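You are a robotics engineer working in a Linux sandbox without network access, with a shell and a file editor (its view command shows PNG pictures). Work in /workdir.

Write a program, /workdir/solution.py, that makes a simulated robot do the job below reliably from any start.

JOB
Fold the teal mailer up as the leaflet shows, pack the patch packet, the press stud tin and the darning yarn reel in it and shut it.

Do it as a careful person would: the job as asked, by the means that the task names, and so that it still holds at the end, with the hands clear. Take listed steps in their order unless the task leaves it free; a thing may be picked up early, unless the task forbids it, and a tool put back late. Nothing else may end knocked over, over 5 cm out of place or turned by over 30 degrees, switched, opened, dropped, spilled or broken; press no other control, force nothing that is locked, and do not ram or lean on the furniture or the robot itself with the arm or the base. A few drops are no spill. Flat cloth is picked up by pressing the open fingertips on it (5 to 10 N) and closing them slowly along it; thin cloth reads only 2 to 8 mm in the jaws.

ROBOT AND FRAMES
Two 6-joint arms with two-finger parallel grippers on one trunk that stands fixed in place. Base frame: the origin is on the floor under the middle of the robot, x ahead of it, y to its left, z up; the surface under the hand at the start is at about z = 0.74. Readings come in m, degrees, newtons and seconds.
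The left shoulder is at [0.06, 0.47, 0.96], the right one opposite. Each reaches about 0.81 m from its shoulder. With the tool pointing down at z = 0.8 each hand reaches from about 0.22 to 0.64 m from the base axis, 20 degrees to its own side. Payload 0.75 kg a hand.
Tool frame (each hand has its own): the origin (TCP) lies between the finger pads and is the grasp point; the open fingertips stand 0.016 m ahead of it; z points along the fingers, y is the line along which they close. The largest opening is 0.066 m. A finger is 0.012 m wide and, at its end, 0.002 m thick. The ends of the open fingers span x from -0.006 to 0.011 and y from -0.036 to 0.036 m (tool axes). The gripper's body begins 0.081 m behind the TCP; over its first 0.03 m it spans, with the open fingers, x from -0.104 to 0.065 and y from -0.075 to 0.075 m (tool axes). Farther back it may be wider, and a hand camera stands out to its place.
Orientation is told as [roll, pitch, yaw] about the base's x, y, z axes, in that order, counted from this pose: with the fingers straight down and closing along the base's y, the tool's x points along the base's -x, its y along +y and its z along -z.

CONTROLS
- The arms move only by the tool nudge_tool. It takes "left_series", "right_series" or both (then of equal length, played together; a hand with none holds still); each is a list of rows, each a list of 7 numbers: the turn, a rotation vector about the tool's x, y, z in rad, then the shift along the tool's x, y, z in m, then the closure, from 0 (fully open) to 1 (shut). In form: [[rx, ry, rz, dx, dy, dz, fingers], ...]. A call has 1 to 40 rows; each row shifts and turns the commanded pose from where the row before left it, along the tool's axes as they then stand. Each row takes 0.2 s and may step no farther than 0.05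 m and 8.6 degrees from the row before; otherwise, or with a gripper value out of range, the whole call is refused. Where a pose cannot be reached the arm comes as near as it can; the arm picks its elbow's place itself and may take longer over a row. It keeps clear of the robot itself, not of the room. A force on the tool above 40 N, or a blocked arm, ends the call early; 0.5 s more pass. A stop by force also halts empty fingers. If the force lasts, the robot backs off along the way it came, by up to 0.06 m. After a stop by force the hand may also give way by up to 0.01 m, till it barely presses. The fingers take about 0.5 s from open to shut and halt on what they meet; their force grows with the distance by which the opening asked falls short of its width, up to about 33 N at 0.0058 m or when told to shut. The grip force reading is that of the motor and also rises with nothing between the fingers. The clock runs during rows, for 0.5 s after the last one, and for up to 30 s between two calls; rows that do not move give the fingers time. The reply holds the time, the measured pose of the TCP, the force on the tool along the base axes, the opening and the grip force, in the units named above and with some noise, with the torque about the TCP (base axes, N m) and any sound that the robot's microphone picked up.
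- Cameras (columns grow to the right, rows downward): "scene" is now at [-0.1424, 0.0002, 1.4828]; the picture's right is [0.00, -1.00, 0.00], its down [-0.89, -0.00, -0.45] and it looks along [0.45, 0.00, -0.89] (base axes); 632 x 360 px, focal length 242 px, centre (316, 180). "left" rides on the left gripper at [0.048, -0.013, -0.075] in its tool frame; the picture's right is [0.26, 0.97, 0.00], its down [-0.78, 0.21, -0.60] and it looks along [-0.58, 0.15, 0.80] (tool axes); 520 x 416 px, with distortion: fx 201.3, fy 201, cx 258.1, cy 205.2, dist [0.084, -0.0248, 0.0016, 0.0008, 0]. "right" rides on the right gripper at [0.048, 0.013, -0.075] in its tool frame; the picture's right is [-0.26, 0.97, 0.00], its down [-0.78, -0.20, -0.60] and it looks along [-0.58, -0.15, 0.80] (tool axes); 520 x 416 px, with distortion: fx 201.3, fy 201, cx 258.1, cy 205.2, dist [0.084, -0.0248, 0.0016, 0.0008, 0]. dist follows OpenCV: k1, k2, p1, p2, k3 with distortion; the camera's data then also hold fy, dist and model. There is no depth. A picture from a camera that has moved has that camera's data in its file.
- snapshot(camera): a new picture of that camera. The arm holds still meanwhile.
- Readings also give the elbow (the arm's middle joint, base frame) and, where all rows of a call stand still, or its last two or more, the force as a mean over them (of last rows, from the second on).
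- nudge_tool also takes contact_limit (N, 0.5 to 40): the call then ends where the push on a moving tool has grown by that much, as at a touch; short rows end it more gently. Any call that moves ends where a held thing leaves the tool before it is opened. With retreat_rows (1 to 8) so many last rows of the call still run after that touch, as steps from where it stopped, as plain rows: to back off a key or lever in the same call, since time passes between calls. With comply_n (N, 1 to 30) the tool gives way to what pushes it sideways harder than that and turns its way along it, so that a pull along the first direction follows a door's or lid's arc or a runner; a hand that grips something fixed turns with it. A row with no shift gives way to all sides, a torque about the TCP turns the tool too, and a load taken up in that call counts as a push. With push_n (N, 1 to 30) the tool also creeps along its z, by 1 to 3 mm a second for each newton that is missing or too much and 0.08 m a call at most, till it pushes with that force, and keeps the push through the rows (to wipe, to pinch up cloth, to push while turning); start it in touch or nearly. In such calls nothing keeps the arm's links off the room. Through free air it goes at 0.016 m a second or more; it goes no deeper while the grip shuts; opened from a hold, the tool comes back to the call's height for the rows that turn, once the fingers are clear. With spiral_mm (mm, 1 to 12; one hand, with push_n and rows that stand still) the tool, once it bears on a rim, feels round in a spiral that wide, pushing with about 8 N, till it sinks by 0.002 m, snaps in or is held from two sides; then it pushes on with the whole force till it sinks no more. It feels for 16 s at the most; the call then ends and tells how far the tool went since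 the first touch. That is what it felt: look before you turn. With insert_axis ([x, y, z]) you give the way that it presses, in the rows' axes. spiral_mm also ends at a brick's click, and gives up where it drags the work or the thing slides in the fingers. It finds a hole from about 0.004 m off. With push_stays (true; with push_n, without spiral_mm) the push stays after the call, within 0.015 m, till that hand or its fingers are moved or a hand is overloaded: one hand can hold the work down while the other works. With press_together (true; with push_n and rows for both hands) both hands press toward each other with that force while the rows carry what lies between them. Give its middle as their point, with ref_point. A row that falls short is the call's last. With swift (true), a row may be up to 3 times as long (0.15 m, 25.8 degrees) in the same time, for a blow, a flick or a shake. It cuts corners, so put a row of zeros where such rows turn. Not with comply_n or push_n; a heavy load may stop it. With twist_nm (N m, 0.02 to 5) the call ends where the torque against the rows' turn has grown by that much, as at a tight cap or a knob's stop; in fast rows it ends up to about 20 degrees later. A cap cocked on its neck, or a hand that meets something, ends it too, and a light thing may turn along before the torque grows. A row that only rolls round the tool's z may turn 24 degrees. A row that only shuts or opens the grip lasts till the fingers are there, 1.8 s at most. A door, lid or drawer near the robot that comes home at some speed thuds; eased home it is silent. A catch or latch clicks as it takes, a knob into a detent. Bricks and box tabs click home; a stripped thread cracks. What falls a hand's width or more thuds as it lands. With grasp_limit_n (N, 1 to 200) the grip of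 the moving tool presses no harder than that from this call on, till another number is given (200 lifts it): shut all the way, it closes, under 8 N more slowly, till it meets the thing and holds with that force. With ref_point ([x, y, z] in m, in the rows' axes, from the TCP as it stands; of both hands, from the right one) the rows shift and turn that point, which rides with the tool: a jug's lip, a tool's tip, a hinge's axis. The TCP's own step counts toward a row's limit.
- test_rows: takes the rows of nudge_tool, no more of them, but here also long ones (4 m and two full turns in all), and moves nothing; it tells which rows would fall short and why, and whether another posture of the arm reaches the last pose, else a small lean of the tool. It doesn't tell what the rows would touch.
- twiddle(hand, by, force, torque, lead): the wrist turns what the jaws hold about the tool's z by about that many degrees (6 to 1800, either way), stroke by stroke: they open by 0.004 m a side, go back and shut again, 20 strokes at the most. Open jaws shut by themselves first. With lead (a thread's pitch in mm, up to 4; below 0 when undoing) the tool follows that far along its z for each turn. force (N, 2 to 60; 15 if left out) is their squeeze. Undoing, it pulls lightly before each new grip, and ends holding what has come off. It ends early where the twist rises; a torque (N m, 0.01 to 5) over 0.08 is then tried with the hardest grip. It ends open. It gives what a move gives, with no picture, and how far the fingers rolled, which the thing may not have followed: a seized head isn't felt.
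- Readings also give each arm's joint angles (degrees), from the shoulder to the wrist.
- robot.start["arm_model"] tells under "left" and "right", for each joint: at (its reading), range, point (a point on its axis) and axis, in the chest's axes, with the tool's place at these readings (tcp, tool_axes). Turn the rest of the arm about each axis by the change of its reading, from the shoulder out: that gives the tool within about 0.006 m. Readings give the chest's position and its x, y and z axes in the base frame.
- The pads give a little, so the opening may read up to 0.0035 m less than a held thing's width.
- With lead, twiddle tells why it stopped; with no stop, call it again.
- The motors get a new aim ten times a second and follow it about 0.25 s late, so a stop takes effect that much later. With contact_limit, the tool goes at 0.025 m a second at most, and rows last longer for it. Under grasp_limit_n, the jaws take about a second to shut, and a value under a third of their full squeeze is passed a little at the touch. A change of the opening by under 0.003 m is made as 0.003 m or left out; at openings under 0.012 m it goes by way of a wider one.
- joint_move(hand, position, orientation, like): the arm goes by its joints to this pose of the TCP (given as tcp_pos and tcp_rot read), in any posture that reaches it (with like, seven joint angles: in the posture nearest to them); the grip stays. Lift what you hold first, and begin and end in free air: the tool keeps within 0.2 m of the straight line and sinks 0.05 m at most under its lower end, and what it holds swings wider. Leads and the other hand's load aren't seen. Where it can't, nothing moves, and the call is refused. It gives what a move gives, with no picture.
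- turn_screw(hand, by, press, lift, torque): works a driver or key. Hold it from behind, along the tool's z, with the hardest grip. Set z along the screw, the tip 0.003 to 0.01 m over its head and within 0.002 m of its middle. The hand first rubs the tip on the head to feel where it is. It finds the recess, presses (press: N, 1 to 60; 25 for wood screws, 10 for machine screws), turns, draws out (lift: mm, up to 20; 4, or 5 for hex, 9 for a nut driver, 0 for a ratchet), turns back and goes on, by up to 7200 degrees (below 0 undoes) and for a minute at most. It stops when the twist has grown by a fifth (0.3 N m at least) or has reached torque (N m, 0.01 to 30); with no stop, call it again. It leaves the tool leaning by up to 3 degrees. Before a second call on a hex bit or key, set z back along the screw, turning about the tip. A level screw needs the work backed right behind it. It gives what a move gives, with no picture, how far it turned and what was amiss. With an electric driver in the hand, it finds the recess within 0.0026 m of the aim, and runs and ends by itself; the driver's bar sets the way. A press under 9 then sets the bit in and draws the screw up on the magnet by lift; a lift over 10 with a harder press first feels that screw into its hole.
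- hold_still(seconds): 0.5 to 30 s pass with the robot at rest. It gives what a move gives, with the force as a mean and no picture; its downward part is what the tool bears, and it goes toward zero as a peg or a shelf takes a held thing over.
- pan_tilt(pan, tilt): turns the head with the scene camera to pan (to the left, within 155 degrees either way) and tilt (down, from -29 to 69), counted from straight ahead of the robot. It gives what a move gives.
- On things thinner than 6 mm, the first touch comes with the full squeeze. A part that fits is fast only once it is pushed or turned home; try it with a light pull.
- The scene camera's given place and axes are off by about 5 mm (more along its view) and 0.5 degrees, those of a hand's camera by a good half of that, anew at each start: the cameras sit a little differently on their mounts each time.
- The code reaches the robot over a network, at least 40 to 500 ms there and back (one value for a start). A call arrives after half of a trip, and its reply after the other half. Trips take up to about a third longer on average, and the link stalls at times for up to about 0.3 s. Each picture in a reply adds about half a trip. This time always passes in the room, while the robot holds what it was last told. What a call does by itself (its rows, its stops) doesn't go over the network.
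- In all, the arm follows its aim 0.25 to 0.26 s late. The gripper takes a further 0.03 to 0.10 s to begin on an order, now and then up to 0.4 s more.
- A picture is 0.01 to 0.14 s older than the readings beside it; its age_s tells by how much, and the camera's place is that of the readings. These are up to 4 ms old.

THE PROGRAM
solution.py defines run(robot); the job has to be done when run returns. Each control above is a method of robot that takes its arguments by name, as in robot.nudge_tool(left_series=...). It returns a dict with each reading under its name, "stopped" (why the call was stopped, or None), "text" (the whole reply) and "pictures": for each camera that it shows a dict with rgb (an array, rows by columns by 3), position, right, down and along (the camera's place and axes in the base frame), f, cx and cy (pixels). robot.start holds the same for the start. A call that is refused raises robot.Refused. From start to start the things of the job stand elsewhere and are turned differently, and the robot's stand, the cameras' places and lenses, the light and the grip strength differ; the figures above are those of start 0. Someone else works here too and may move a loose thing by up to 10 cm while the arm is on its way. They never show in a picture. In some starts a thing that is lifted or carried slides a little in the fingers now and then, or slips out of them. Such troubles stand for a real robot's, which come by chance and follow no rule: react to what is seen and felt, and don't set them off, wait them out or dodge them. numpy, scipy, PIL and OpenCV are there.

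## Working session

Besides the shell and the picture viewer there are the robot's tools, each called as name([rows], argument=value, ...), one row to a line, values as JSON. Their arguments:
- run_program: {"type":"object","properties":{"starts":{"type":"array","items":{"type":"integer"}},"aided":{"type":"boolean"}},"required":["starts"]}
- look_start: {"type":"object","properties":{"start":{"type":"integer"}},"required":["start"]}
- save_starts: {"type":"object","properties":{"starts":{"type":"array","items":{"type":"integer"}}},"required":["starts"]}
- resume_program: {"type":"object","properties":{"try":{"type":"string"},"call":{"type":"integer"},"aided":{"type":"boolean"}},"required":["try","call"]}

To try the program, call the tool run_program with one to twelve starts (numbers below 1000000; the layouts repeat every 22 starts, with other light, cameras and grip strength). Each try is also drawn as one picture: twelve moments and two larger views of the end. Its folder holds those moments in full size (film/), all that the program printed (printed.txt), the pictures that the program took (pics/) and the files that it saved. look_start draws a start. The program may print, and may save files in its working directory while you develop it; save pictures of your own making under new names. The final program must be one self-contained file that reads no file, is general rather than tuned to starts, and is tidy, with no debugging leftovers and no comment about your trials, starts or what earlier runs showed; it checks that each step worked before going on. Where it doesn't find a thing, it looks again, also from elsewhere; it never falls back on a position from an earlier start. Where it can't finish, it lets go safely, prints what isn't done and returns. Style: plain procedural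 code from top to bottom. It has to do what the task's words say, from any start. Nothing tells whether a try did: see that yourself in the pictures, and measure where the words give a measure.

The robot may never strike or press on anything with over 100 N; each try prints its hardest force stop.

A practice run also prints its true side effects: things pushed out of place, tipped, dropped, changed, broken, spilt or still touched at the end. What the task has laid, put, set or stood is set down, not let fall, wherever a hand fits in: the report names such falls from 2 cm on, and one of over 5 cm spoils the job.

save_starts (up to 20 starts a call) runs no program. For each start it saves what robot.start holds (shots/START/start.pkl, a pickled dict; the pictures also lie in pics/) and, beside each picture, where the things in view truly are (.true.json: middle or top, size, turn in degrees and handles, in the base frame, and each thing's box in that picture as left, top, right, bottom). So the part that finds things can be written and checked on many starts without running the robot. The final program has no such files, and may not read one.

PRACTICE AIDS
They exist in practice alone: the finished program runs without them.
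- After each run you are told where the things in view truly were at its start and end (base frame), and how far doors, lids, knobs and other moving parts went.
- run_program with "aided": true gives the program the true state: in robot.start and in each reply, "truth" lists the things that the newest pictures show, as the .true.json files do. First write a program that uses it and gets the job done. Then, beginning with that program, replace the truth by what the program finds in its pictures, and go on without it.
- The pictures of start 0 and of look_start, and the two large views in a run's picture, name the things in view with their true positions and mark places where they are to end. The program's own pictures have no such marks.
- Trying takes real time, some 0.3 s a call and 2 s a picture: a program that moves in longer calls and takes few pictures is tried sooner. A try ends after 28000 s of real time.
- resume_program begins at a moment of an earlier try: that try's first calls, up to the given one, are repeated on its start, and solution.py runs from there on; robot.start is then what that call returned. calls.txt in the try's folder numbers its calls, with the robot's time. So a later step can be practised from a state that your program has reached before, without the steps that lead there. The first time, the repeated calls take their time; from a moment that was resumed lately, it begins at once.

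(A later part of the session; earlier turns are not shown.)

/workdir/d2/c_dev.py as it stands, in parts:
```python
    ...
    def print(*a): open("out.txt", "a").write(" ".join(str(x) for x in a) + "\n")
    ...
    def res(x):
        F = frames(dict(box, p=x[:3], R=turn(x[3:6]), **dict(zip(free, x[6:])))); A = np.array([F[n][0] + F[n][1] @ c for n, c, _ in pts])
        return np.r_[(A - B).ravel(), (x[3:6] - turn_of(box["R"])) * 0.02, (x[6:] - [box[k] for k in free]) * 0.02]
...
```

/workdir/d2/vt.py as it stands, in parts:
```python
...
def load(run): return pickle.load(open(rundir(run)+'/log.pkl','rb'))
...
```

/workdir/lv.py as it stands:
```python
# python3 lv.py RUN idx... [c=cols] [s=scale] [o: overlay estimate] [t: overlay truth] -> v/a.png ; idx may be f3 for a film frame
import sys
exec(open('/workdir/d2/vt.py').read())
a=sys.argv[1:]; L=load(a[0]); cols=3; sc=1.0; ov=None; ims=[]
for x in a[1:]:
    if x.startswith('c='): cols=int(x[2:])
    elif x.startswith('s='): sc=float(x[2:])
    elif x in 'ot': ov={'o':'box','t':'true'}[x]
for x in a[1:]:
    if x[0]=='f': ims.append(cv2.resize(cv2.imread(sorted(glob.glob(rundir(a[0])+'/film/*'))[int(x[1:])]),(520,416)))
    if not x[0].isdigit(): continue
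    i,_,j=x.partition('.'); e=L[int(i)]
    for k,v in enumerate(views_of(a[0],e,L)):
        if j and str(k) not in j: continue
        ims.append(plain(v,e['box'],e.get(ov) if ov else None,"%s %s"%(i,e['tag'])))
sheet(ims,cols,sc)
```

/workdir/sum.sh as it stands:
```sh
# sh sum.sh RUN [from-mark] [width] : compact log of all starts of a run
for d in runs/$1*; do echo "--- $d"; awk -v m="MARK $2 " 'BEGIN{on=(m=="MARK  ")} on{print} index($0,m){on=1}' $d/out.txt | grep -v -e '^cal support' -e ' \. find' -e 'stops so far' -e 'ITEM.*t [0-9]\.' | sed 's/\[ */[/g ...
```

```bash
cd /workdir && sh sum.sh 039_start6 "" 260
```

```text
--- runs/039_start6
 true [21.7 371.2 -0.4] -1.7 gauge [-0.3 -1.3 0.4] -0.06
== MARK cal t 73.3
== MARK room t 73.3
#1 slide_to t73 p [21.4 369.9 -0.4] r [0 0 -1.8] ERR [0.1 0 0.4] [0 0.1 0 ] n 281
#2 slide_to t81 p [21.3 369.9 -0.4] r [0 0 -1.8] ERR [0.2 0.4 0.4] [-0.1 0 0 ] n 588
#3 slide_to t90 p [13 309.7 0.6] r [0 0 1.8] ERR [0.1 0.5 -0.6] [-0.1 0 -0.1] n 282
 tips [array([-158.2, 54.9, 0.2]), array([136.9, 47.2, 3.8])] [array([-2., 4., 0]), array([2., 6., 4])]
#4 slide_to t93 p [11.5 304.5 0.6] r [0 0 4.1] ERR [0.1 0.5 -0.6] [-0.1 0 -0.1] n 273
 tips [array([-163.7, 54.8, 0 ]), array([130.2, 28.9, 3.8])] [array([-2., 4., 0]), array([2., 6., 4])]
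#5 slide_to t97 p [11.5 304.1 0.6] r [0 0 4.4] ERR [0.1 0.5 -0.6] [-0.1 0 -0.1] n 266
 tips [array([-168.9, 55 , -0.1]), array([123.4, 11.2, 6.5])] [array([-2., 6., 0]), array([3., 7., 6])]
#6 slide_to t100 p [11.5 304.1 0.6] r [0 0 4.3] ERR [-0.1 0.3 -0.6] [0 0 0] n 225
#7 slide_to t103 p [11.4 304.1 0.6] r [0 0 4.4] ERR [0.1 0.6 -0.6] [-0.2 0 -0.1] n 507
#8 slide_to t110 p [8.1 299.8 0.6] r [0 0 2.2] ERR [-0.1 0.6 -0.6] [-0.1 0 -0.1] n 262
 tips [array([-151.3, 60.5, -0.3]), array([142.1, 54.4, 3.9])] [array([-0., 3., 0]), array([2., 7., 4])]
#9 slide_to t113 p [8.1 299.8 0.6] r [0 0 2.2] ERR [0 0.6 -0.6] [-0.1 0 -0.1] n 273
 tips [array([-159 , 58.3, 0 ]), array([136.4, 43.4, 4.2])] [array([-3., 4., 0]), array([2., 7., 4])]
#10 slide_to t116 p [8.1 299.8 0.6] r [0 0 2.2] ERR [0.4 0.6 -0.7] [-0.1 0 0 ] n 274
 tips [array([-161.5, 55.9, -0.2]), array([131 , 31.5, 4.7])] [array([-1., 5., 0]), array([2., 7., 4])]
#11 slide_to t119 p [8.1 298.8 0.6] r [0 0 2.7] ERR [0.2 0.4 -0.7] [-0.1 0 -0.1] n 263
 tips [array([-166.1, 54.7, 0.2]), array([126.7, 21.3, 7 ])] [array([-1., 4., 0]), array([3., 9., 7])]
#12 slide_to t123 p [8.1 298.8 0.6] r [0 0 2.7] ERR [0 0.1 -0.6] [-0.1 0 0 ] n 227
#13 slide_to t125 p [8 298.8 0.6] r [0 0 2.7] ERR [0.1 0.6 -0.6] [-0.3 0 -0.1] n 505
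#14 slide_to t133 p [8.1 298.5 0.6] r [0 0 2.6] ERR [-0.3 0.4 -0.6] [0 0 0] n 265
 tips [array([-153.5, 63.2, 0 ]), array([142.7, 52.9, 4.2])] [array([-3., 3., 0]), array([2., 5., 4])]
#15 slide_to t136 p [8.1 298.5 0.6] r [0 0 2.6] ERR [-0.4 0.2 -0.6] [-0.1 0 0 ] n 269
 tips [array([-156.4, 62.2, 0.1]), array([136.8, 43.3, 4.6])] [array([-2., 3., 0]), array([1., 7., 5])]
#16 slide_to t139 p [8 298.5 0.6] r [0 0 2.6] ERR [0.3 0.4 -0.6] [-0.1 0 0 ] n 264
 tips [array([-159.7, 63.2, -0.1]), array([131.9, 31.1, 5.5])] [array([-1., 5., 0]), array([1., 6., 5])]
#17 slide_to t142 p [8.1 298.6 0.6] r [0 0 2.6] ERR [-0.1 0.3 -0.6] [-0.1 0 0 ] n 261
 tips [array([-163.2, 61.1, 0.4]), array([127.7, 20.3, 6.5])] [array([-1., 4., 0]), array([2., 7., 6])]
#18 slide_to t145 p [8.1 298.6 0.6] r [0 0 2.6] ERR [-0.2 0.3 -0.6] [0 0 0] n 256
 tips [array([-167.8, 59.8, 0 ]), array([123.8, 9.4, 5.7])] [array([-2., 4., 0]), array([3., 8., 6])]
#19 slide_to t149 p [8.1 298.5 0.6] r [0 0 2.6] ERR [-0.2 0 -0.6] [0 0 0] n 221
#20 slide_to t151 p [8.1 298.6 0.6] r [0 0 2.6] ERR [0.1 0.5 -0.6] [-0.3 0 0 ] n 502
#21 slide_to t158 p [5.3 296.1 0.6] r [0 0 1.4] ERR [0 0.5 -0.6] [-0.1 0 0 ] n 264
 tips [array([-151.1, 61 , -0.2]), array([142.6, 58.7, 3 ])] [array([-2., 2., 0]), array([1., 6., 3])]
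#22 slide_to t162 p [2.8 292.7 0.6] r [0 0 -0.4] ERR [0 0.5 -0.6] [-0.1 0 0 ] n 268
 tips [array([-153.8, 59.8, -0.3]), array([142.2, 58.9, 3 ])] [array([-2., 4., 0]), array([3., 6., 3])]
#23 slide_to t165 p [2.4 292.4 0.6] r [0 0 -0.5] ERR [0.5 0.4 -0.7] [-0.1 0 0 ] n 269
 tips [array([-156.6, 57.9, -0.2]), array([138.2, 58.8, 3.5])] [array([-2., 5., 0]), array([2., 6., 3])]
#24 slide_to t169 p [2.4 292.4 0.6] r [0 0 -0.5] ERR [0 0.2 -0.6] [-0.1 0.1 0 ] n 221
#25 take_by_lid t180 p [2 281.9 37.6] r [32.1 0.3 -0.7] front=-3 ERR [0 -0.3 0.7] [-0.3 -0.2 -0.2] n 198
#26 pinch<take_by_lid t182 p [2 281.6 37.7] r [32.5 0.2 -0.7] front=-3 ERR [-0.1 0.1 0.5] [-0.4 -0.1 -0.1] n 223
#27 pinch<take_by_lid t187 p [1.9 281.5 38 ] r [32.6 0.3 -0.6] front=-3 ERR [0.1 0 0.9] [-0.9 -0.2 -0.2] front+3 n 198
== MARK lid t 195.3
#28 pinch<take_by_front t203 p [-31.5 345.9 193.3] r [-22.9 0.9 0 ] ERR [0.5 0 0.1] [0 0.2 0.1] n 221
#29 pinch<take_by_front t209 p [-31.4 345.9 194.3] r [-24 1.1 -0.1] front=-2 ERR [-0.1 0.2 -0.1] [0.1 0.1 0 ] n 208
== MARK both t 209.0
#30 (raise_walls) t216 p [-7 375.5 113.3] r [-54.2 0.6 2.6] front=2 back=136 lid=19 Lbe=-2 | L dp [1 -1 -1] dr [0 0 1] err [-6 11 0] F [5 15 -8] | R dp [0 0 0] dr [-1 1 -2] err [-4 6 6] F [2 -4 4]
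#31 (raise_walls) t219 p [-3.9 372 108.7] r [-52 0.5 2.9] front=5 back=140 lid=15 Lbe=-7 Rbe=-7 | L dp [0 -1 -1] dr [-1 -2 1] err [-3 2 -3] F [-4 5 -10] | R dp [0 1 0] dr [-1 1 -3] err [0 1 0] F [-3 1 2]
#32 (raise_walls) t221 p [-3.3 372.7 110.1] r [-51.1 2 3.2] front=6 back=141 lid=12 Lbe=-10 Rbe=-10 | L dp [0 0 -1] dr [-1 -1 4] err [-1 2 1] F [0 15 -10] | R dp [0 1 0] dr [-1 0 -4] err [1 1 -1] F [0 -2 2]
#33 (raise_walls) t224 p [-3.4 371.7 109.7] r [-53.2 2.3 3.4] front=4 back=142 lid=13 Lbe=-13 Rbe=-13 | L dp [0 0 0] dr [-1 -1 4] err [0 0 0] F [-1 16 -10] | R dp [0 1 0] dr [0 0 -4] err [2 1 -1] F [-3 1 0]
#34 (raise_walls) t229 p [-3.4 370.7 110 ] r [-53.3 2.4 3.5] front=4 back=143 lid=13 Lbe=-14 Rbe=-14 | L dp [0 0 -1] dr [-1 -1 4] err [0 -1 0] F [-2 13 -10] | R dp [0 1 0] dr [-1 0 -4] err [2 1 -1] F [0 0 0]
#35 raise_walls t234 p [-2.5 378.4 6 ] r [-2.1 2.3 1.2] front=84 back=92 Rfe=-2 Router=2 ERR [0.7 1.1 0.7] [0.8 -1 -0.7] Rbe-5 n 271
#36 raise_walls t239 p [-0.5 382.7 3.3] r [-1 1.2 -1 ] front=89 back=84 Rfe=-2 ERR [0.6 0.6 0.9] [-0.6 -0.3 -0.1] Rbe-5 n 327
== MARK walls t 239.4
#37 square_up<run t242 p [2.8 383.3 0.5] r [0.5 0.3 -1.3] front=89 back=83 Rfe=-2 ERR [0.1 0.5 0.6] [-1.7 0.1 0.2] Rbe-5 n 252
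== MARK sq1 t 242.2
#38 (fold_ear) t253 p [5.3 384.3 0.1] r [0 0 -3.5] front=89 back=83 lid=6 Rfe=-2 Lbe=158 | R dp [0 -1 0] dr [-2 -3 0] err [1 2 0] F [-1 2 3]
#39 fold_ear t256 p [2 379.9 0.3] r [0.2 0.1 -0.6] front=89 back=79 lid=6? Rfe=-2 Lbe=91 ERR [0.3 0.6 0.5] [-0.7 -0.1 -0.1] Rbe-5 n 375
#40 (fold_ear) t267 p [5.2 383.1 0.2] r [0.2 0 -3.1] front=89 back=79 lid=6? Lfe=158 Rfe=-2 Lbe=91 | R dp [0 -1 1] dr [-2 -2 0] err [2 2 0] F [0 2 4]
#41 fold_ear t270 p [4.7 382.5 0.2] r [0.1 0 -2.6] front=89 back=79 lid=6? Lfe=89 Rfe=-2 Lbe=91 ERR [0.6 0.3 1 ] [-1.1 0.1 -0.1] Lfe+3 n 355
== MARK lears t 270.4
#42 pinch<swap t273 p [4.7 382.5 0.1] r [0.2 -0.1 -2.7] front=89 back=79 lid=6 Lfe=89 Rfe=-2 Lbe=91 ERR [0.6 0.5 0.9] [-0.7 0.1 -0.1] n 280
#43 pinch<swap t278 p [4.3 382.1 0.2] r [0 0 -2.4] front=90 back=79 lid=6 Lfe=89 Rfe=-2 Lbe=91 ERR [0.3 0.6 0.9] [-0.4 0.1 -0.1] n 226
#44 square_up<swap t285 p [0.9 378.4 0.4] r [0 0.1 -0.2] front=89 back=78 lid=6 Lfe=89 Rfe=-2 Lbe=91? ERR [0 0.7 0.4] [-1.2 0.2 0 ] n 247
== MARK swap1 t 285.2
#45 (fold_ear) t296 p [-7.2 380.7 0.3] r [-0.1 0 5.4] front=88 back=84 lid=6 Lfe=89 Rfe=-2 Lbe=91? Rbe=152 Rwing=-2 | L dp [0 -1 1] dr [-4 5 0] err [-1 0 1] F [2 4 -6]
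#46 fold_ear t299 p [-0.1 377.8 1.8] r [-0.2 -0.9 0.3] front=89 back=79 lid=6 Lfe=89 Lbe=91 Rbe=88 ERR [0.2 0 0.4] [-0.8 0.1 -0.4] Rbe+5 n 336
#47 (fold_ear) t311 p [-5.8 382.4 1.4] r [-1.7 -0.1 3.4] front=88 back=79 lid=6? Lfe=89 Rfe=162 Lbe=91 Rbe=88 | L dp [0 -1 0] dr [-1 2 0] err [-2 3 3] F [1 5 -5]
#48 fold_ear t313 p [-2.6 379 1.5] r [-1.4 0 1.3] front=88 back=79 lid=6 Lfe=89 Rfe=94 Lbe=91 Rbe=88? ERR [-0.3 0.5 1.1] [-0.5 -0.1 -0.3] n 344
== MARK rears t 313.6
#49 square_up<run t315 p [-3.8 378.2 0.1] r [0 0 0.8] front=89 back=79 lid=6 Lfe=89 Rfe=94 Lbe=91 Rbe=88? ERR [0.1 0.5 0.9] [-0.9 0.2 0 ] n 237
== MARK sq2 t 315.4
#50 (roll_wall) t322 p [-6.4 384.7 21.9] r [-1.6 -12.3 0.4] front=87 back=79 lid=6 Lfe=89 Rfe=94 Lbe=91 Rbe=88 Louter=12 Router=3 | L dp [1 -1 1] dr [-1 0 -1] err [0 6 1] F [4 1 5]
#51 (roll_wall) t328 p [-6.4 386.1 0.3] r [-0.1 0 1.6] front=88 back=80 lid=6 Lfe=89 Rfe=93 Lbe=91 Rbe=89 Router=88 Rtop=71 Rinner=75 | L dp [1 -2 1] dr [-2 1 1] err [-1 7 0] F [-6 -5 4]
 gap 8.5
#52 (roll_wall) t332 p [-1.5 383.9 1.7] r [-0.4 -0.7 -0.4] front=88 back=81 lid=6 Lfe=89 Rfe=90 Lbe=91 Rbe=90 Router=90 Rtop=63 Rinner=117 | L dp [1 -1 1] dr [-2 -1 1] err [2 6 1] F [-2 -4 4]
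#53 roll_wall t335 p [-1.4 384.5 1.1] r [-0.7 -0.1 -0.2] front=87 back=81 lid=6 Lfe=89 Rfe=90 Lbe=90 Rbe=88 Router=50 Rtop=37 Rinner=62 ERR [-0.5 0.3 0.9] [-0.2 0.6 0.2] Rfe+4 Rbe+5 Router+40 Rtop+43 Rinner+38 n 180
#54 (lock_wall) t339 p [-1.8 384.7 1.1] r [0.1 0.7 -0.3] front=88 back=81 lid=6 Lfe=89 Rfe=90 Lbe=90 Rbe=88? Router=41 Rtop=44 Rinner=78 | L dp [1 -2 1] dr [-2 -1 0] err [2 6 1] F [-2 -1 3]
 click False
#55 lock_wall t341 p [-1.7 384.8 1.1] r [-0.1 0.5 -0.1] front=88 back=81 lid=6 Lfe=89 Lbe=90 Router=42 Rtop=37 Rinner=62 ERR [-0.4 0.6 1.3] [-0.7 0.2 0 ] back+4 lid-4 Router+48 Rtop+47 Rinner+33 n 268
== MARK rwall t 341.6
#56 pinch<swap t346 p [-1.7 384.8 1 ] r [-0.1 0.4 -0.1] front=88 back=81 lid=6 Lfe=89 Lbe=90 Router=42 Rtop=37 Rinner=62 ERR [-0.3 0.2 1 ] [-1.1 0.4 0.2] back+3 lid-4 Router+48 Rtop+47 Rinner+33 n 174
#57 pinch<swap t352 p [-1.9 386 0.6] r [0.1 0.3 -2.1] front=90 back=82 lid=6 Lfe=89 Lbe=90 Router=42? Rtop=37? Rinner=81 ERR [-0.6 0.4 1.1] [-1.2 0.5 0.3] Rinner+14 n 192
#58 square_up<swap t359 p [-3.8 384.3 0.7] r [-0.6 0 2 ] front=86 back=82 lid=6 Lfe=89 Lbe=90? Router=42? Rtop=37? Rinner=80 ERR [0.2 -0.9 1.9] [-0.8 0.2 0 ] Rinner+15 n 205
== MARK swap2 t 359.3
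#59 (roll_wall) t366 p [-2.4 390.9 24 ] r [-3.4 13.2 4.9] front=84 back=82 lid=6 Lfe=89 Lbe=90 Louter=3 Router=42? Rtop=37? Rinner=77 | R dp [0 -2 1] dr [-2 3 0] err [2 7 3] F [-5 5 0]
#60 (roll_wall) t373 p [-4 396.7 3.4] r [-3.4 0 2.9] front=82 back=81 lid=6 Lfe=89 Lbe=90? Louter=88 Router=42? Rtop=37? Rinner=62 | R dp [0 -2 0] dr [-4 1 -1] err [1 11 5] F [5 -4 2]
 gap 8.8
#61 (roll_wall) t376 p [-9.7 392.9 5.4] r [-3.1 1.4 4.7] front=84 back=81 lid=6 Lfe=90 Lbe=90? Louter=90 Router=42? Rtop=37? Rinner=62 | R dp [0 -2 0] dr [-3 3 -2] err [-3 9 6] F [2 -3 2]
#62 roll_wall t380 p [-10.3 392.5 5.5] r [-3.4 1.3 5.5] front=84 back=82 lid=6 Lfe=89 Lbe=90? Louter=52 Router=40 Ltop=41 Rtop=37 Linner=62 Rinner=62 ERR [0.9 -0.1 1 ] [-0.2 -0.5 -0.3] front+3 Louter+38 Router+50 Ltop+39 Rtop+47 Linner+38 Rinner+33 n 156
#63 (lock_wall) t384 p [-9.1 393.1 5.4] r [-1.4 -2.3 6.1] front=84 back=82 lid=6 Lfe=89 Lbe=90? Louter=45 Router=40 Ltop=42 Rtop=37? Linner=78 Rinner=62 | R dp [0 -2 1] dr [-4 4 2] err [-3 9 6] F [-2 -1 0]
 click False
#64 lock_wall t386 p [-8.2 393.2 5.2] r [-1.4 -2.3 5.4] front=85 back=82 lid=6? Louter=43 Router=40 Ltop=39 Rtop=37 Linner=60 Rinner=62 ERR [-1.4 -0.5 2.3] [-1.5 0.7 0.5] back+4 Louter+47 Router+50 Ltop+45 Rtop+47 Linner+36 Rinner+33 n 181
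== MARK lwall t 386.5
#65 put_down t394 p [-11 407.7 0.1] r [-0.2 0 8 ] front=52 back=79 lid=6? Louter=43 Router=40 Ltop=39 Rtop=36 Linner=59 Rinner=61 ERR [-0.9 -1 -0.2] [0.2 0.1 -1.2] front+33 back+5 Louter+47 Router+50 Ltop+45 Rtop+48 Linner+36 Rinner+34 n 118
== MARK tray t 394.1
 patch packet gap 43.0 yaw 17.0
#66 (pick_up) t408 p [-11 407.8 0.1] r [-0.1 0 8 ] front=52 back=79 lid=7 Louter=43 Router=40 Ltop=39 Rtop=36 Linner=59 Rinner=61 
 ITEM patch packet [-201.3 365 86 ] 8.0 1 t 412.1
#67 pack t412 p [-11.1 407.9 0.1] r [-0.1 0 8 ] front=52 back=79 lid=7 Louter=43 Router=40? Ltop=39 Rtop=36? Linner=59 Rinner=61 ERR [-0.7 -0.6 -0.3] [0.1 0 -1.3] front+34 back+4 lid-7 Lbe+3 Louter+47 Ltop+45 Linner+36 Rinner+34 n 134
 ITEM patch packet [-55.2 412.8 13 ] 8.0 1 t 417.0
#68 (set_down) t417 p [-11.3 407.8 0.1] r [0 0 7.9] front=52 back=79 lid=7 Louter=42 Router=40? Ltop=39 Rtop=36? Linner=59 Rinner=61? 
#69 pack t422 p [-11.3 407.8 0.1] r [-0.1 0 7.9] front=52 back=79 lid=7 Louter=41 Router=40? Ltop=37 Rtop=36? Linner=57 Rinner=61 ERR [0.8 -0.9 -0.3] [0.2 -0.2 -0.3] front+34 lid-5 Lbe+3 Louter+49 Ltop+47 Linner+38 Rinner+34 n 161
== MARK packet t 422.1
 press stud tin gap 46.5 yaw -45.0
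 ITEM press stud tin [305.7 381.4 10 ] -123.0 0 t 435.2
#70 (pick_up) t435 p [-11.4 407.7 0.1] r [-0.2 0 7.9] front=52 back=79 lid=7 Louter=41 Router=40 Ltop=37 Rtop=36? Linner=57 Rinner=61 
 ITEM press stud tin [179.8 417.6 97 ] -72.0 2 t 439.6
#71 pack t439 p [-11.4 407.8 0.1] r [-0.1 0 7.8] front=52 back=79 lid=7 Louter=41 Router=40 Ltop=37 Rtop=36 Linner=57 Rinner=61 ERR [1.2 -1.2 -0.1] [0.1 0.2 0.6] front+34 lid-3 Louter+49 Router+50 Ltop+47 Rtop+48 Linner+38 Rinner+34 n 154
 ITEM press stud tin [24.8 440.7 23 ] -71.0 2 t 444.4
#72 (set_down) t444 p [-11.3 407.8 0.1] r [-0.1 0 7.8] front=52 back=79 lid=7 Louter=41? Router=40 Ltop=37? Rtop=36 Linner=57? Rinner=61 
 ITEM press stud tin [24.8 442.7 13 ] -73.0 0 t 449.9
#73 pack t449 p [-11.3 407.7 0.1] r [-0.3 0 7.9] front=52 back=79 lid=7? Louter=41 Router=40 Ltop=37 Rtop=36 Linner=57 Rinner=60 ERR [1.1 -1.2 -0.1] [0.4 -0.1 -0.1] front+33 Lbe+3 Louter+49 Router+50 Ltop+47 Rtop+48 Linner+38 Rinner+36 n 167
== MARK tin t 449.9
 darning yarn reel gap 32.8 yaw -45.0
 ITEM darning yarn reel [216.9 507.5 15 ] -124.0 0 t 462.0
#74 (pick_up) t462 p [-11.4 407.7 0.1] r [-0.1 0 7.9] front=53 back=79 lid=7? Louter=41 Router=40 Ltop=37 Rtop=36 Linner=57 Rinner=60 
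 ITEM darning yarn reel [184.8 419.6 101 ] -71.0 1 t 466.9
#75 pack t466 p [-11.4 407.8 0.1] r [-0.1 0 7.9] front=52 back=79 lid=7 Louter=41? Router=40 Ltop=37 Rtop=36 Linner=57 Rinner=60 ERR [0.8 -1.5 0 ] [0.3 0 0.1] front+34 Router+50 Ltop+47 Rtop+48 Linner+38 Rinner+36 n 170
 ITEM darning yarn reel [-3.2 397.7 26 ] -71.0 2 t 471.8
#76 (set_down) t471 p [-11.3 407.8 0.2] r [-0.1 0 7.9] front=52 back=79 lid=7 Louter=41 Router=40 Ltop=37? Rtop=36? Linner=57 Rinner=60 
 ITEM darning yarn reel [-4.2 399.7 18 ] -71.0 0 t 477.0
#77 pack t477 p [-11.3 407.7 0.1] r [-0.3 0 7.9] front=52 back=79 lid=7? Louter=41 Router=40 Ltop=37 Rtop=36 Linner=57 Rinner=60 ERR [1.1 -1.8 -0.1] [0.4 0.1 0.1] front+33 Lbe+3 Louter+49 Router+50 Ltop+47 Rtop+48 Linner+38 Rinner+36 n 164
== MARK reel t 477.0
#78 pinch<crease_wings t481 p [-11.3 407.6 0.2] r [-0.3 0 7.9] front=52? back=79 lid=7 Louter=41 Router=40? Ltop=37 Rtop=36 Linner=57 Rinner=60 ERR [0.5 -1 -0.1] [1 0.2 0.1] Louter+49 Ltop+47 Rtop+48 Linner+38 Rinner+36 n 223
#79 pinch<crease_wings t487 p [-11.4 406.1 0.4] r [-0.2 0 7.6] front=52? back=79 lid=6 Louter=41? Router=40 Ltop=37 Rtop=36 Linner=57 Rinner=60 ERR [0.8 -0.8 -1 ] [1.4 0.1 -0.1] Router+50 Ltop+47 Rtop+48 Linner+38 Rinner+36 n 195
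 ITEM patch packet [-53.2 411.8 16 ] 6.0 3 t 494.1
 ITEM press stud tin [26.8 440.7 18 ] -73.0 3 t 494.1
 ITEM darning yarn reel [-2.2 396.7 21 ] -71.0 3 t 494.1
#80 (crease_wings) t494 p [-9.9 406.1 4 ] r [2.5 0 7.6] front=52? back=73 lid=10 Louter=41? Router=43 Ltop=37 Rtop=36 Linner=58 Rinner=60 | L dp [1 -1 1] dr [0 0 0] err [1 3 4] F [-12 -8 2] | R dp [0 1 1] dr [0 -1 0] err [0 3 6] F [-9 13 -4]
#81 (crease_wings) t500 p [-9.4 404.8 5 ] r [2.1 -0.4 7.1] front=52? back=71 lid=12 Louter=41? Router=43 Ltop=39 Rtop=36 Linner=59 Rinner=60 | L dp [-1 0 2] dr [0 0 0] err [2 4 4] F [-16 -10 1] | R dp [0 1 1] dr [0 0 0] err [0 2 7] F [-6 9 -5]
#82 (crease_wings) t506 p [-7.2 404.3 5.6] r [2.7 -1 7.7] front=52? back=70 lid=12 Louter=41? Router=59 Ltop=39 Rtop=36 Linner=60 Rinner=61 | L dp [1 -1 1] dr [1 -1 1] err [2 4 4] F [10 9 -1] | R dp [1 0 2] dr [-1 0 -1] err [-2 4 8] F [15 -10 -2]
 ITEM patch packet [-52.2 409.8 12 ] 6.0 0 t 510.6
 ITEM press stud tin [26.8 437.7 13 ] -73.0 0 t 510.6
 ITEM darning yarn reel [-2.3 393.7 18 ] -71.0 0 t 510.6
#83 crease_wings t510 p [-9.4 404.3 0.2] r [-0.1 -0.1 7.2] front=52? back=72 lid=8 Lwing=60 Rwing=59 Louter=48 Router=43 Ltop=39 Rtop=37 Linner=59 Rinner=62 ERR [0.4 -1.5 -0.2] [0.2 0.1 0.2] Louter+42 Router+47 Ltop+45 Rtop+47 Linner+36 Rinner+33 n 206
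== MARK creased t 510.6
#84 (squeeze_wings) t518 p [-9.2 402 0.7] r [-0.2 -0.2 7 ] front=52? back=68 lid=8 Lwing=125 Rwing=121 Louter=48? Router=43? Ltop=39 Rtop=37 Linner=59 Rinner=62 
 ITEM patch packet [-53.2 403.8 12 ] 8.0 0 t 525.2
#85 (squeeze_wings) t525 p [-11 400.3 0.6] r [0 -0.1 7.8] front=52? back=69 lid=8 Lwing=164 Rwing=158 Louter=48? Router=43? Ltop=39 Rtop=37 Linner=59 Rinner=62 
#86 squeeze_wings t527 p [-11.6 401 0 ] r [-0.1 -0.1 7.6] front=51 back=66 lid=7 Lwing=96 Rwing=92 Louter=49 Router=47 Ltop=39 Rtop=37 Linner=59 Rinner=62 ERR [1.5 -0.4 -0.4] [0 -0.2 0 ] front+34 Rwing+3 Louter+41 Router+43 Ltop+45 Rtop+47 Linner+36 Rinner+33 
== MARK wings t 527.5
 >> right hand out of reach, approached as far as the arm can: row 9 (row 9: joint 2 at its end (1 is at the shoulder); short by 0.026 m and 0.0 degrees)
TROUBLE tuck a move was cut short
#87 (run) t531 p [-11.5 401.1 0 ] r [-0.1 -0.1 7.6] front=51? back=66 lid=7 Lwing=96 Rwing=92 Louter=49 Router=47 Ltop=39? Rtop=37? Linner=59 Rinner=62 
== MARK trouble t 531.3
```

```bash
cd /workdir && sh sum.sh 039_start13 room 200; sh sum.sh 039_start4 room 200
```

```text
--- runs/039_start13
#3 slide_to t103 p [80.8 390.5 -0.4] r [0 0 -25.7] ERR [0 -0.1 0.4] [-0.1 0 0 ] n 281
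#4 slide_to t108 p [81 390.5 -0.4] r [0 0 -25.8] ERR [0 0.4 0.3] [-0.2 0.1 0 ] n 544
#5 slide_to t120 p [59 327.5 0.6] r [0 0 4.7] ERR [0 -0.1 -0.6] [-0.1 -0.1 0 ] n 267
 tips [array([-196.8, 51.5, 0.2]), array([96 , 23.9, 8.2])] [array([-1., 2., 0]), array([2., 5., 8])]
#6 slide_to t125 p [59.1 327.5 0.6] r [0 0 4.8] ERR [-0.2 -0.2 -0.6] [-0.1 0 0 ] n 235
#7 slide_to t127 p [59.2 327.5 0.6] r [0 0 4.8] ERR [0 -0.1 -0.7] [-0.2 0 0 ] n 498
#8 slide_to t136 p [52.8 322.8 0.6] r [0 0 5.7] ERR [0.1 -0.1 -0.6] [-0.1 -0.1 0.1] n 275
 tips [array([-192.6, 51.9, 0.3]), array([100.3, 27.9, 7.7])] [array([-1., 2., 0]), array([2., 6., 8])]
#9 slide_to t141 p [52.8 322.7 0.6] r [0 0 5.7] ERR [0.1 0.1 -0.6] [-0.1 0.1 0.1] n 236
#10 slide_to t143 p [52.9 322.8 0.6] r [0 0 5.7] ERR [0.2 0.1 -0.7] [-0.2 0 0.1] n 499
#11 slide_to t152 p [50.5 320.5 0.6] r [0 0 5.3] ERR [0 -0.3 -0.6] [0 -0.1 0 ] n 277
 tips [array([-191.3, 51.7, 0 ]), array([102.5, 30.5, 6.8])] [array([-2., 1., 0]), array([2., 6., 7])]
#12 slide_to t157 p [50.5 320.5 0.6] r [0 0 5.2] ERR [-0.2 -0.4 -0.6] [-0.1 0 0 ] n 233
#13 slide_to t159 p [50.5 320.4 0.6] r [0 0 5.3] ERR [0 -0.2 -0.7] [-0.2 0 0 ] n 499
#14 slide_to t168 p [50.2 320 0.6] r [0 0 5.1] ERR [-0.2 -0.5 -0.6] [-0.1 0 0 ] n 281
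 tips [array([-189.7, 52 , 0 ]), array([102.5, 32.1, 7.1])] [array([-0., 2., 0]), array([2., 7., 7])]
#15 slide_to t173 p [50.2 320 0.6] r [0 0 5.1] ERR [-0.4 -0.5 -0.6] [-0.1 0 0 ] n 235
#16 slide_to t175 p [50.2 320 0.6] r [0 0 5.1] ERR [-0.1 -0.3 -0.7] [-0.2 0 0.1] n 497
#17 slide_to t185 p [49.5 319.7 0.6] r [0 0 5.2] ERR [0.4 -0.2 -0.6] [-0.1 -0.1 0 ] n 275
 tips [array([-190.6, 51.8, 0 ]), array([102.7, 32.1, 7.7])] [array([-1., 1., 0]), array([2., 7., 8])]
#18 slide_to t189 p [49.6 319.7 0.6] r [0 0 5.1] ERR [0.1 -0.3 -0.6] [-0.1 0 0 ] n 234
#19 slide_to t191 p [49.6 319.7 0.6] r [0 0 5.1] ERR [0.3 0 -0.7] [-0.2 0 0 ] n 493
#20 slide_to t201 p [49.5 319.7 0.6] r [0 0 5.1] ERR [0.3 -0.3 -0.6] [-0.1 -0.1 0 ] n 278
 tips [array([-189.8, 52.7, 0 ]), array([102.8, 32 , 7.5])] [array([-1., 2., 0]), array([2., 6., 8])]
TROUBLE lid the mailer does not come to lie square
#21 (run) t205 p [49.6 319.6 0.6] r [0 0 5.1] 
== MARK trouble t 205.2
--- runs/039_start4
 ITEM press stud tin [307.8 302 10 ] -54.0 0 t 113.7
#5 slide_to t113 p [37.3 352.3 -0.4] r [0 0 33.1] ERR [0.1 0 0.4] [-0.1 0.1 0.1] n 249
#6 slide_to t119 p [37.2 352.3 -0.4] r [0 0 33.1] ERR [0.2 0.2 0.3] [-0.1 0 0 ] n 478
#7 slide_to t129 p [33.2 333.3 0.5] r [-0.4 0 20 ] ERR [0.2 0.2 -0.5] [0.4 0.1 0.1] n 267
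 tips [array([-107.7, 121.7, 0 ]), array([118.8, -9 , 7.1])] [array([-5., 4., 0]), array([3., 6., 7])]
#8 slide_to t133 p [33.2 333.5 0.6] r [0 0 19.9] ERR [0.3 -0.3 -0.5] [-0.1 0.1 0.1] n 252
#9 slide_to t135 p [33.1 333.5 0.6] r [0 0 19.9] ERR [0.3 0.1 -0.7] [-0.2 0 0.1] n 488
#10 slide_to t144 p [26.5 320.5 0.6] r [0 0 14] ERR [-0.2 0 -0.6] [-0.1 0 0 ] n 273
 tips [array([-107.1, 119.9, 0.3]), array([128.9, 11.9, 6.9])] [array([-3., 4., 0]), array([2., 6., 7])]
#11 slide_to t149 p [26.4 320.5 0.6] r [0 0 14] ERR [-0.1 -0.1 -0.6] [0 0 -0.1] n 246
 tips [array([-107.9, 114.7, 0.1]), array([105.3, -35.2, 8 ])] [array([-5., 4., 0]), array([2., 8., 8])]
#12 slide_to t153 p [26.4 320.5 0.6] r [0 0 14] ERR [0 0 -0.6] [-0.1 0.1 0 ] n 231
#13 slide_to t155 p [26.5 320.6 0.6] r [0 0 14] ERR [0.1 0.2 -0.6] [-0.2 0 0 ] n 486
#14 slide_to t164 p [19.9 310.9 0.6] r [0 0 9.3] ERR [0 0.2 -0.6] [-0.1 0 -0.1] n 259
 tips [array([-108 , 118.1, 0.3]), array([134.9, 29.4, 7 ])] [array([-2., 4., 0]), array([2., 6., 7])]
#15 slide_to t167 p [19.9 310.9 0.6] r [0 0 9.3] ERR [0 -0.1 -0.6] [0 0 -0.1] n 239
 tips [array([-109.2, 116.2, 0.1]), array([119.7, -2.3, 7.2])] [array([-2., 5., 0]), array([1., 8., 7])]
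#16 slide_to t171 p [19.9 310.9 0.6] r [0 0 9.3] ERR [0.2 0 -0.5] [-0.1 0 -0.1] n 227
#17 slide_to t173 p [19.9 310.8 0.6] r [0 0 9.3] ERR [0.2 0.2 -0.7] [-0.1 0 0 ] n 456
#18 slide_to t182 p [15.9 305.7 0.6] r [0 0 6.6] ERR [-0.1 0 -0.6] [-0.1 0 0 ] n 257
 tips [array([-108.8, 118.7, 0.2]), array([138.1, 39 , 6.1])] [array([-3., 5., 0]), array([3., 6., 6])]
#19 slide_to t185 p [15.9 305.8 0.6] r [0 0 6.5] ERR [-0.1 0.1 -0.6] [0 0 0] n 241
 tips [array([-110.5, 115.8, 0.3]), array([128.8, 14.9, 6.9])] [array([-2., 4., 0]), array([4., 7., 7])]
#20 slide_to t188 p [15.9 305.8 0.6] r [0 0 6.5] ERR [-0.2 0 -0.6] [0 -0.1 0 ] n 223
 tips [array([-111.6, 113.1, 0.2]), array([116.3, -8.9, 7 ])] [array([-2., 5., 0]), array([3., 7., 7])]
#21 slide_to t192 p [15.9 305.8 0.6] r [0 0 6.5] ERR [0 0 -0.5] [-0.1 0.1 0.1] n 214
#22 slide_to t194 p [15.9 305.8 0.6] r [0 0 6.5] ERR [0.1 0.1 -0.7] [-0.2 0 0 ] n 448
#23 slide_to t202 p [12.4 301.8 0.6] r [0 0 4.4] ERR [-0.1 0 -0.6] [0 0 0.1] n 255
 tips [array([-109.6, 117.8, 0.5]), array([140.6, 45.9, 5.2])] [array([-3., 4., 0]), array([3., 5., 5])]
#24 slide_to t205 p [12.5 301.8 0.6] r [0 0 4.4] ERR [-0.2 0.2 -0.7] [0 0 0.1] n 237
 tips [array([-111.6, 115.1, 0.3]), array([132.8, 29.9, 6.5])] [array([-2., 4., 0]), array([3., 6., 6])]
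#25 slide_to t208 p [12.5 301.8 0.6] r [0 0 4.4] ERR [-0.2 -0.1 -0.6] [0 0 0.1] n 235
 tips [array([-113.5, 113 , 0 ]), array([125.5, 12.6, 7.2])] [array([-2., 4., 0]), array([4., 6., 7])]
#26 slide_to t212 p [12.5 301.8 0.6] r [0 0 4.4] ERR [0 -0.4 -0.5] [0 0.1 0.1] n 221
#27 slide_to t214 p [12.5 301.8 0.6] r [0 0 4.4] ERR [0.2 0.1 -0.7] [-0.2 0 0.1] n 449
#28 slide_to t221 p [9.2 297.8 0.6] r [0 0 2.3] ERR [-0.3 0.1 -0.6] [-0.1 0 0 ] n 245
 tips [array([-109.3, 117.1, 0.4]), array([141.4, 54.7, 4.4])] [array([-2., 4., 0]), array([2., 5., 4])]
#29 slide_to t225 p [9.2 297.8 0.6] r [0 0 2.3] ERR [-0.5 0 -0.6] [0 0 0] n 246
 tips [array([-111.3, 115.1, 0.4]), array([137 , 45 , 5.1])] [array([-0., 4., 0]), array([3., 5., 5])]
#30 slide_to t228 p [9.2 297.8 0.6] r [0 0 2.2] ERR [-0.1 0.1 -0.6] [0 0 0] n 234
 tips [array([-115.5, 112.3, 0.4]), array([131 , 36.7, 6.2])] [array([-1., 4., 0]), array([3., 7., 6])]
#31 slide_to t231 p [9.2 297.8 0.6] r [0 0 2.2] ERR [-0.2 0 -0.6] [-0.1 -0.1 0 ] n 229
 tips [array([-119.9, 109.3, 0.5]), array([125.9, 26.8, 6.4])] [array([-2., 3., 0]), array([4., 7., 6])]
#32 slide_to t234 p [9.2 297.8 0.6] r [0 0 2.2] ERR [-0.1 -0.1 -0.6] [-0.1 0 0 ] n 223
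 tips [array([-123.3, 106.9, 0.3]), array([119.3, 16.9, 6.6])] [array([-2., 3., 0]), array([4., 7., 7])]
TROUBLE lid the mailer does not come to lie square
#33 (run) t238 p [9.2 297.8 0.6] r [0 0 2.3] 
== MARK trouble t 238.3
```

```bash
cd /workdir && cat > /tmp/fr.py <<'EOF'
import pickle, glob, numpy as np, sys
np.set_printoptions(precision=2, suppress=True, linewidth=200)
FR=np.array((0.17, 1.05, 0.47, 0.2, 0.28, 0.24))
for d in sorted(glob.glob('/workdir/runs/03[789]*')):
    try: R=pickle.load(open(d+'/res.pkl','rb'))
    except Exception as e: continue
    print(d, len(R))
    for s in (-1,1):
        rows=[r[s] for r in R if r[s][6]<74 and not r[s][5]]
        seen=set(); U=[]
        for r in rows:
            k=tuple(r[0].round(3))
            if k not in seen: seen.add(k); U.append(r)
        E=np.array([r[1]-r[0]-r[3]+r[7]-(2*r[2]-1)*FR for r in U]); H=np.array([2*r[2]-1 for r in U])
        out=[]
        for j in range(6):
            A=np.c_[np.ones(len(U)),-H[:,j]]; x=np.linalg.lstsq(A,E[:,j],rcond=None)[0]; out.append((x[0],x[1],(E[:,j]-A@x).std(),H[:,j].mean()))
        out=np.array(out); print(' ',s,'droop',out[:,0],'fric',out[:,1],'sd',out[:,2],'meanH',out[:,3])
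EOF
python3 /tmp/fr.py
```

```text
/workdir/runs/037_start13 58
  -1 droop [-0.01  0.27  0.12  0.34  0.1  -0.03] fric [ 0.11  1.08  0.44 -0.01  0.29 -0.04] sd [0.16 0.19 0.13 0.36 0.32 0.22] meanH [-0.29 -0.2   0.27  0.2  -0.4  -0.4 ]
  1 droop [ 0.04  0.67 -0.13 -0.58  0.08  0.31] fric [0.14 0.97 0.49 0.13 0.3  0.2 ] sd [0.1  0.3  0.16 0.28 0.4  0.25] meanH [-0.09 -0.2   0.27  0.2  -0.4  -0.4 ]
/workdir/runs/037_start4 29
  -1 droop [-0.04  0.33  0.09  0.4   0.   -0.16] fric [0.13 1.03 0.52 0.06 0.41 0.09] sd [0.21 0.32 0.27 0.3  0.35 0.3 ] meanH [-0.29 -0.2   0.27  0.2  -0.4  -0.4 ]
  1 droop [ 0.01  0.58 -0.08 -0.28  0.03  0.15] fric [0.19 0.9  0.44 0.1  0.38 0.23] sd [0.1  0.26 0.18 0.29 0.25 0.26] meanH [-0.09 -0.2   0.27  0.2  -0.4  -0.4 ]
/workdir/runs/037_start6 57
  -1 droop [ 0.04  0.34  0.11  0.22  0.08 -0.12] fric [0.16 1.05 0.51 0.19 0.26 0.37] sd [0.09 0.3  0.22 0.21 0.3  0.24] meanH [-0.29 -0.2   0.27  0.2  -0.4  -0.4 ]
  1 droop [ 0.06  0.35  0.14  0.12 -0.02  0.05] fric [0.24 0.96 0.44 0.11 0.28 0.14] sd [0.15 0.44 0.42 0.36 0.31 0.31] meanH [-0.29 -0.2   0.27  0.2  -0.4  -0.4 ]
/workdir/runs/038_start13 52
  -1 droop [-0.05  0.22  0.16  0.36  0.11 -0.01] fric [ 0.14  1.07  0.42  0.06  0.26 -0.01] sd [0.14 0.26 0.2  0.37 0.35 0.29] meanH [-0.29 -0.2   0.27  0.2  -0.4  -0.4 ]
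  1 droop [ 0.03  0.68 -0.18 -0.55  0.11  0.23] fric [0.18 0.89 0.35 0.24 0.25 0.34] sd [0.12 0.31 0.21 0.29 0.27 0.22] meanH [-0.09 -0.2   0.27  0.2  -0.4  -0.4 ]
/workdir/runs/038_start4 54
  -1 droop [-0.04  0.35  0.02  0.45  0.06 -0.2 ] fric [0.11 1.   0.49 0.1  0.38 0.16] sd [0.22 0.23 0.17 0.39 0.3  0.34] meanH [-0.29 -0.2   0.27  0.2  -0.4  -0.4 ]
  1 droop [ 0.03  0.61 -0.17 -0.22  0.07  0.12] fric [0.19 0.91 0.5  0.22 0.34 0.32] sd [0.12 0.27 0.15 0.26 0.31 0.18] meanH [-0.09 -0.2   0.27  0.2  -0.4  -0.4 ]
/workdir/runs/038_start6 71
  -1 droop [ 0.03  0.34  0.07  0.11  0.04 -0.03] fric [0.13 1.04 0.52 0.1  0.23 0.25] sd [0.15 0.33 0.23 0.35 0.31 0.26] meanH [-0.29 -0.2   0.27  0.2  -0.4  -0.4 ]
  1 droop [0.05 0.4  0.09 0.18 0.1  0.02] fric [0.26 0.95 0.4  0.12 0.11 0.07] sd [0.13 0.41 0.34 0.49 0.31 0.48] meanH [-0.29 -0.2   0.27  0.2  -0.4  -0.4 ]
/workdir/runs/039_start13 63
  -1 droop [-0.01  0.2   0.23  0.42  0.07 -0.16] fric [0.1  1.07 0.43 0.01 0.26 0.01] sd [0.14 0.24 0.17 0.47 0.36 0.38] meanH [-0.29 -0.2   0.27  0.2  -0.4  -0.4 ]
  1 droop [ 0.06  0.64 -0.07 -0.67 -0.04  0.43] fric [0.13 1.03 0.43 0.08 0.26 0.2 ] sd [0.1  0.28 0.18 0.36 0.23 0.3 ] meanH [-0.09 -0.2   0.27  0.2  -0.4  -0.4 ]
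/workdir/runs/039_start4 79
  -1 droop [-0.02  0.31  0.07  0.47  0.01 -0.11] fric [ 0.1   0.99  0.48  0.03  0.4  -0.02] sd [0.22 0.25 0.14 0.31 0.27 0.28] meanH [-0.29 -0.2   0.27  0.2  -0.4  -0.4 ]
  1 droop [-0.01  0.63 -0.23 -0.29  0.07  0.11] fric [0.2  0.87 0.39 0.17 0.25 0.26] sd [0.09 0.26 0.21 0.2  0.3  0.18] meanH [-0.09 -0.2   0.27  0.2  -0.4  -0.4 ]
/workdir/runs/039_start6 169
  -1 droop [-0.    0.31  0.09  0.19  0.02  0.01] fric [ 0.14  1.07  0.5   0.1   0.23 -0.  ] sd [0.16 0.33 0.2  0.29 0.25 0.24] meanH [-0.29 -0.2   0.27  0.2  -0.4  -0.4 ]
  1 droop [0.08 0.4  0.09 0.04 0.04 0.17] fric [ 0.22  0.97  0.46 -0.01  0.33 -0.06] sd [0.13 0.43 0.42 0.34 0.29 0.33] meanH [-0.29 -0.2   0.27  0.2  -0.4  -0.4 ]
```

```bash
cd /workdir && python3 lv.py 039_start13 5 4 c=3 s=0.9
```

```text
(no output)
```

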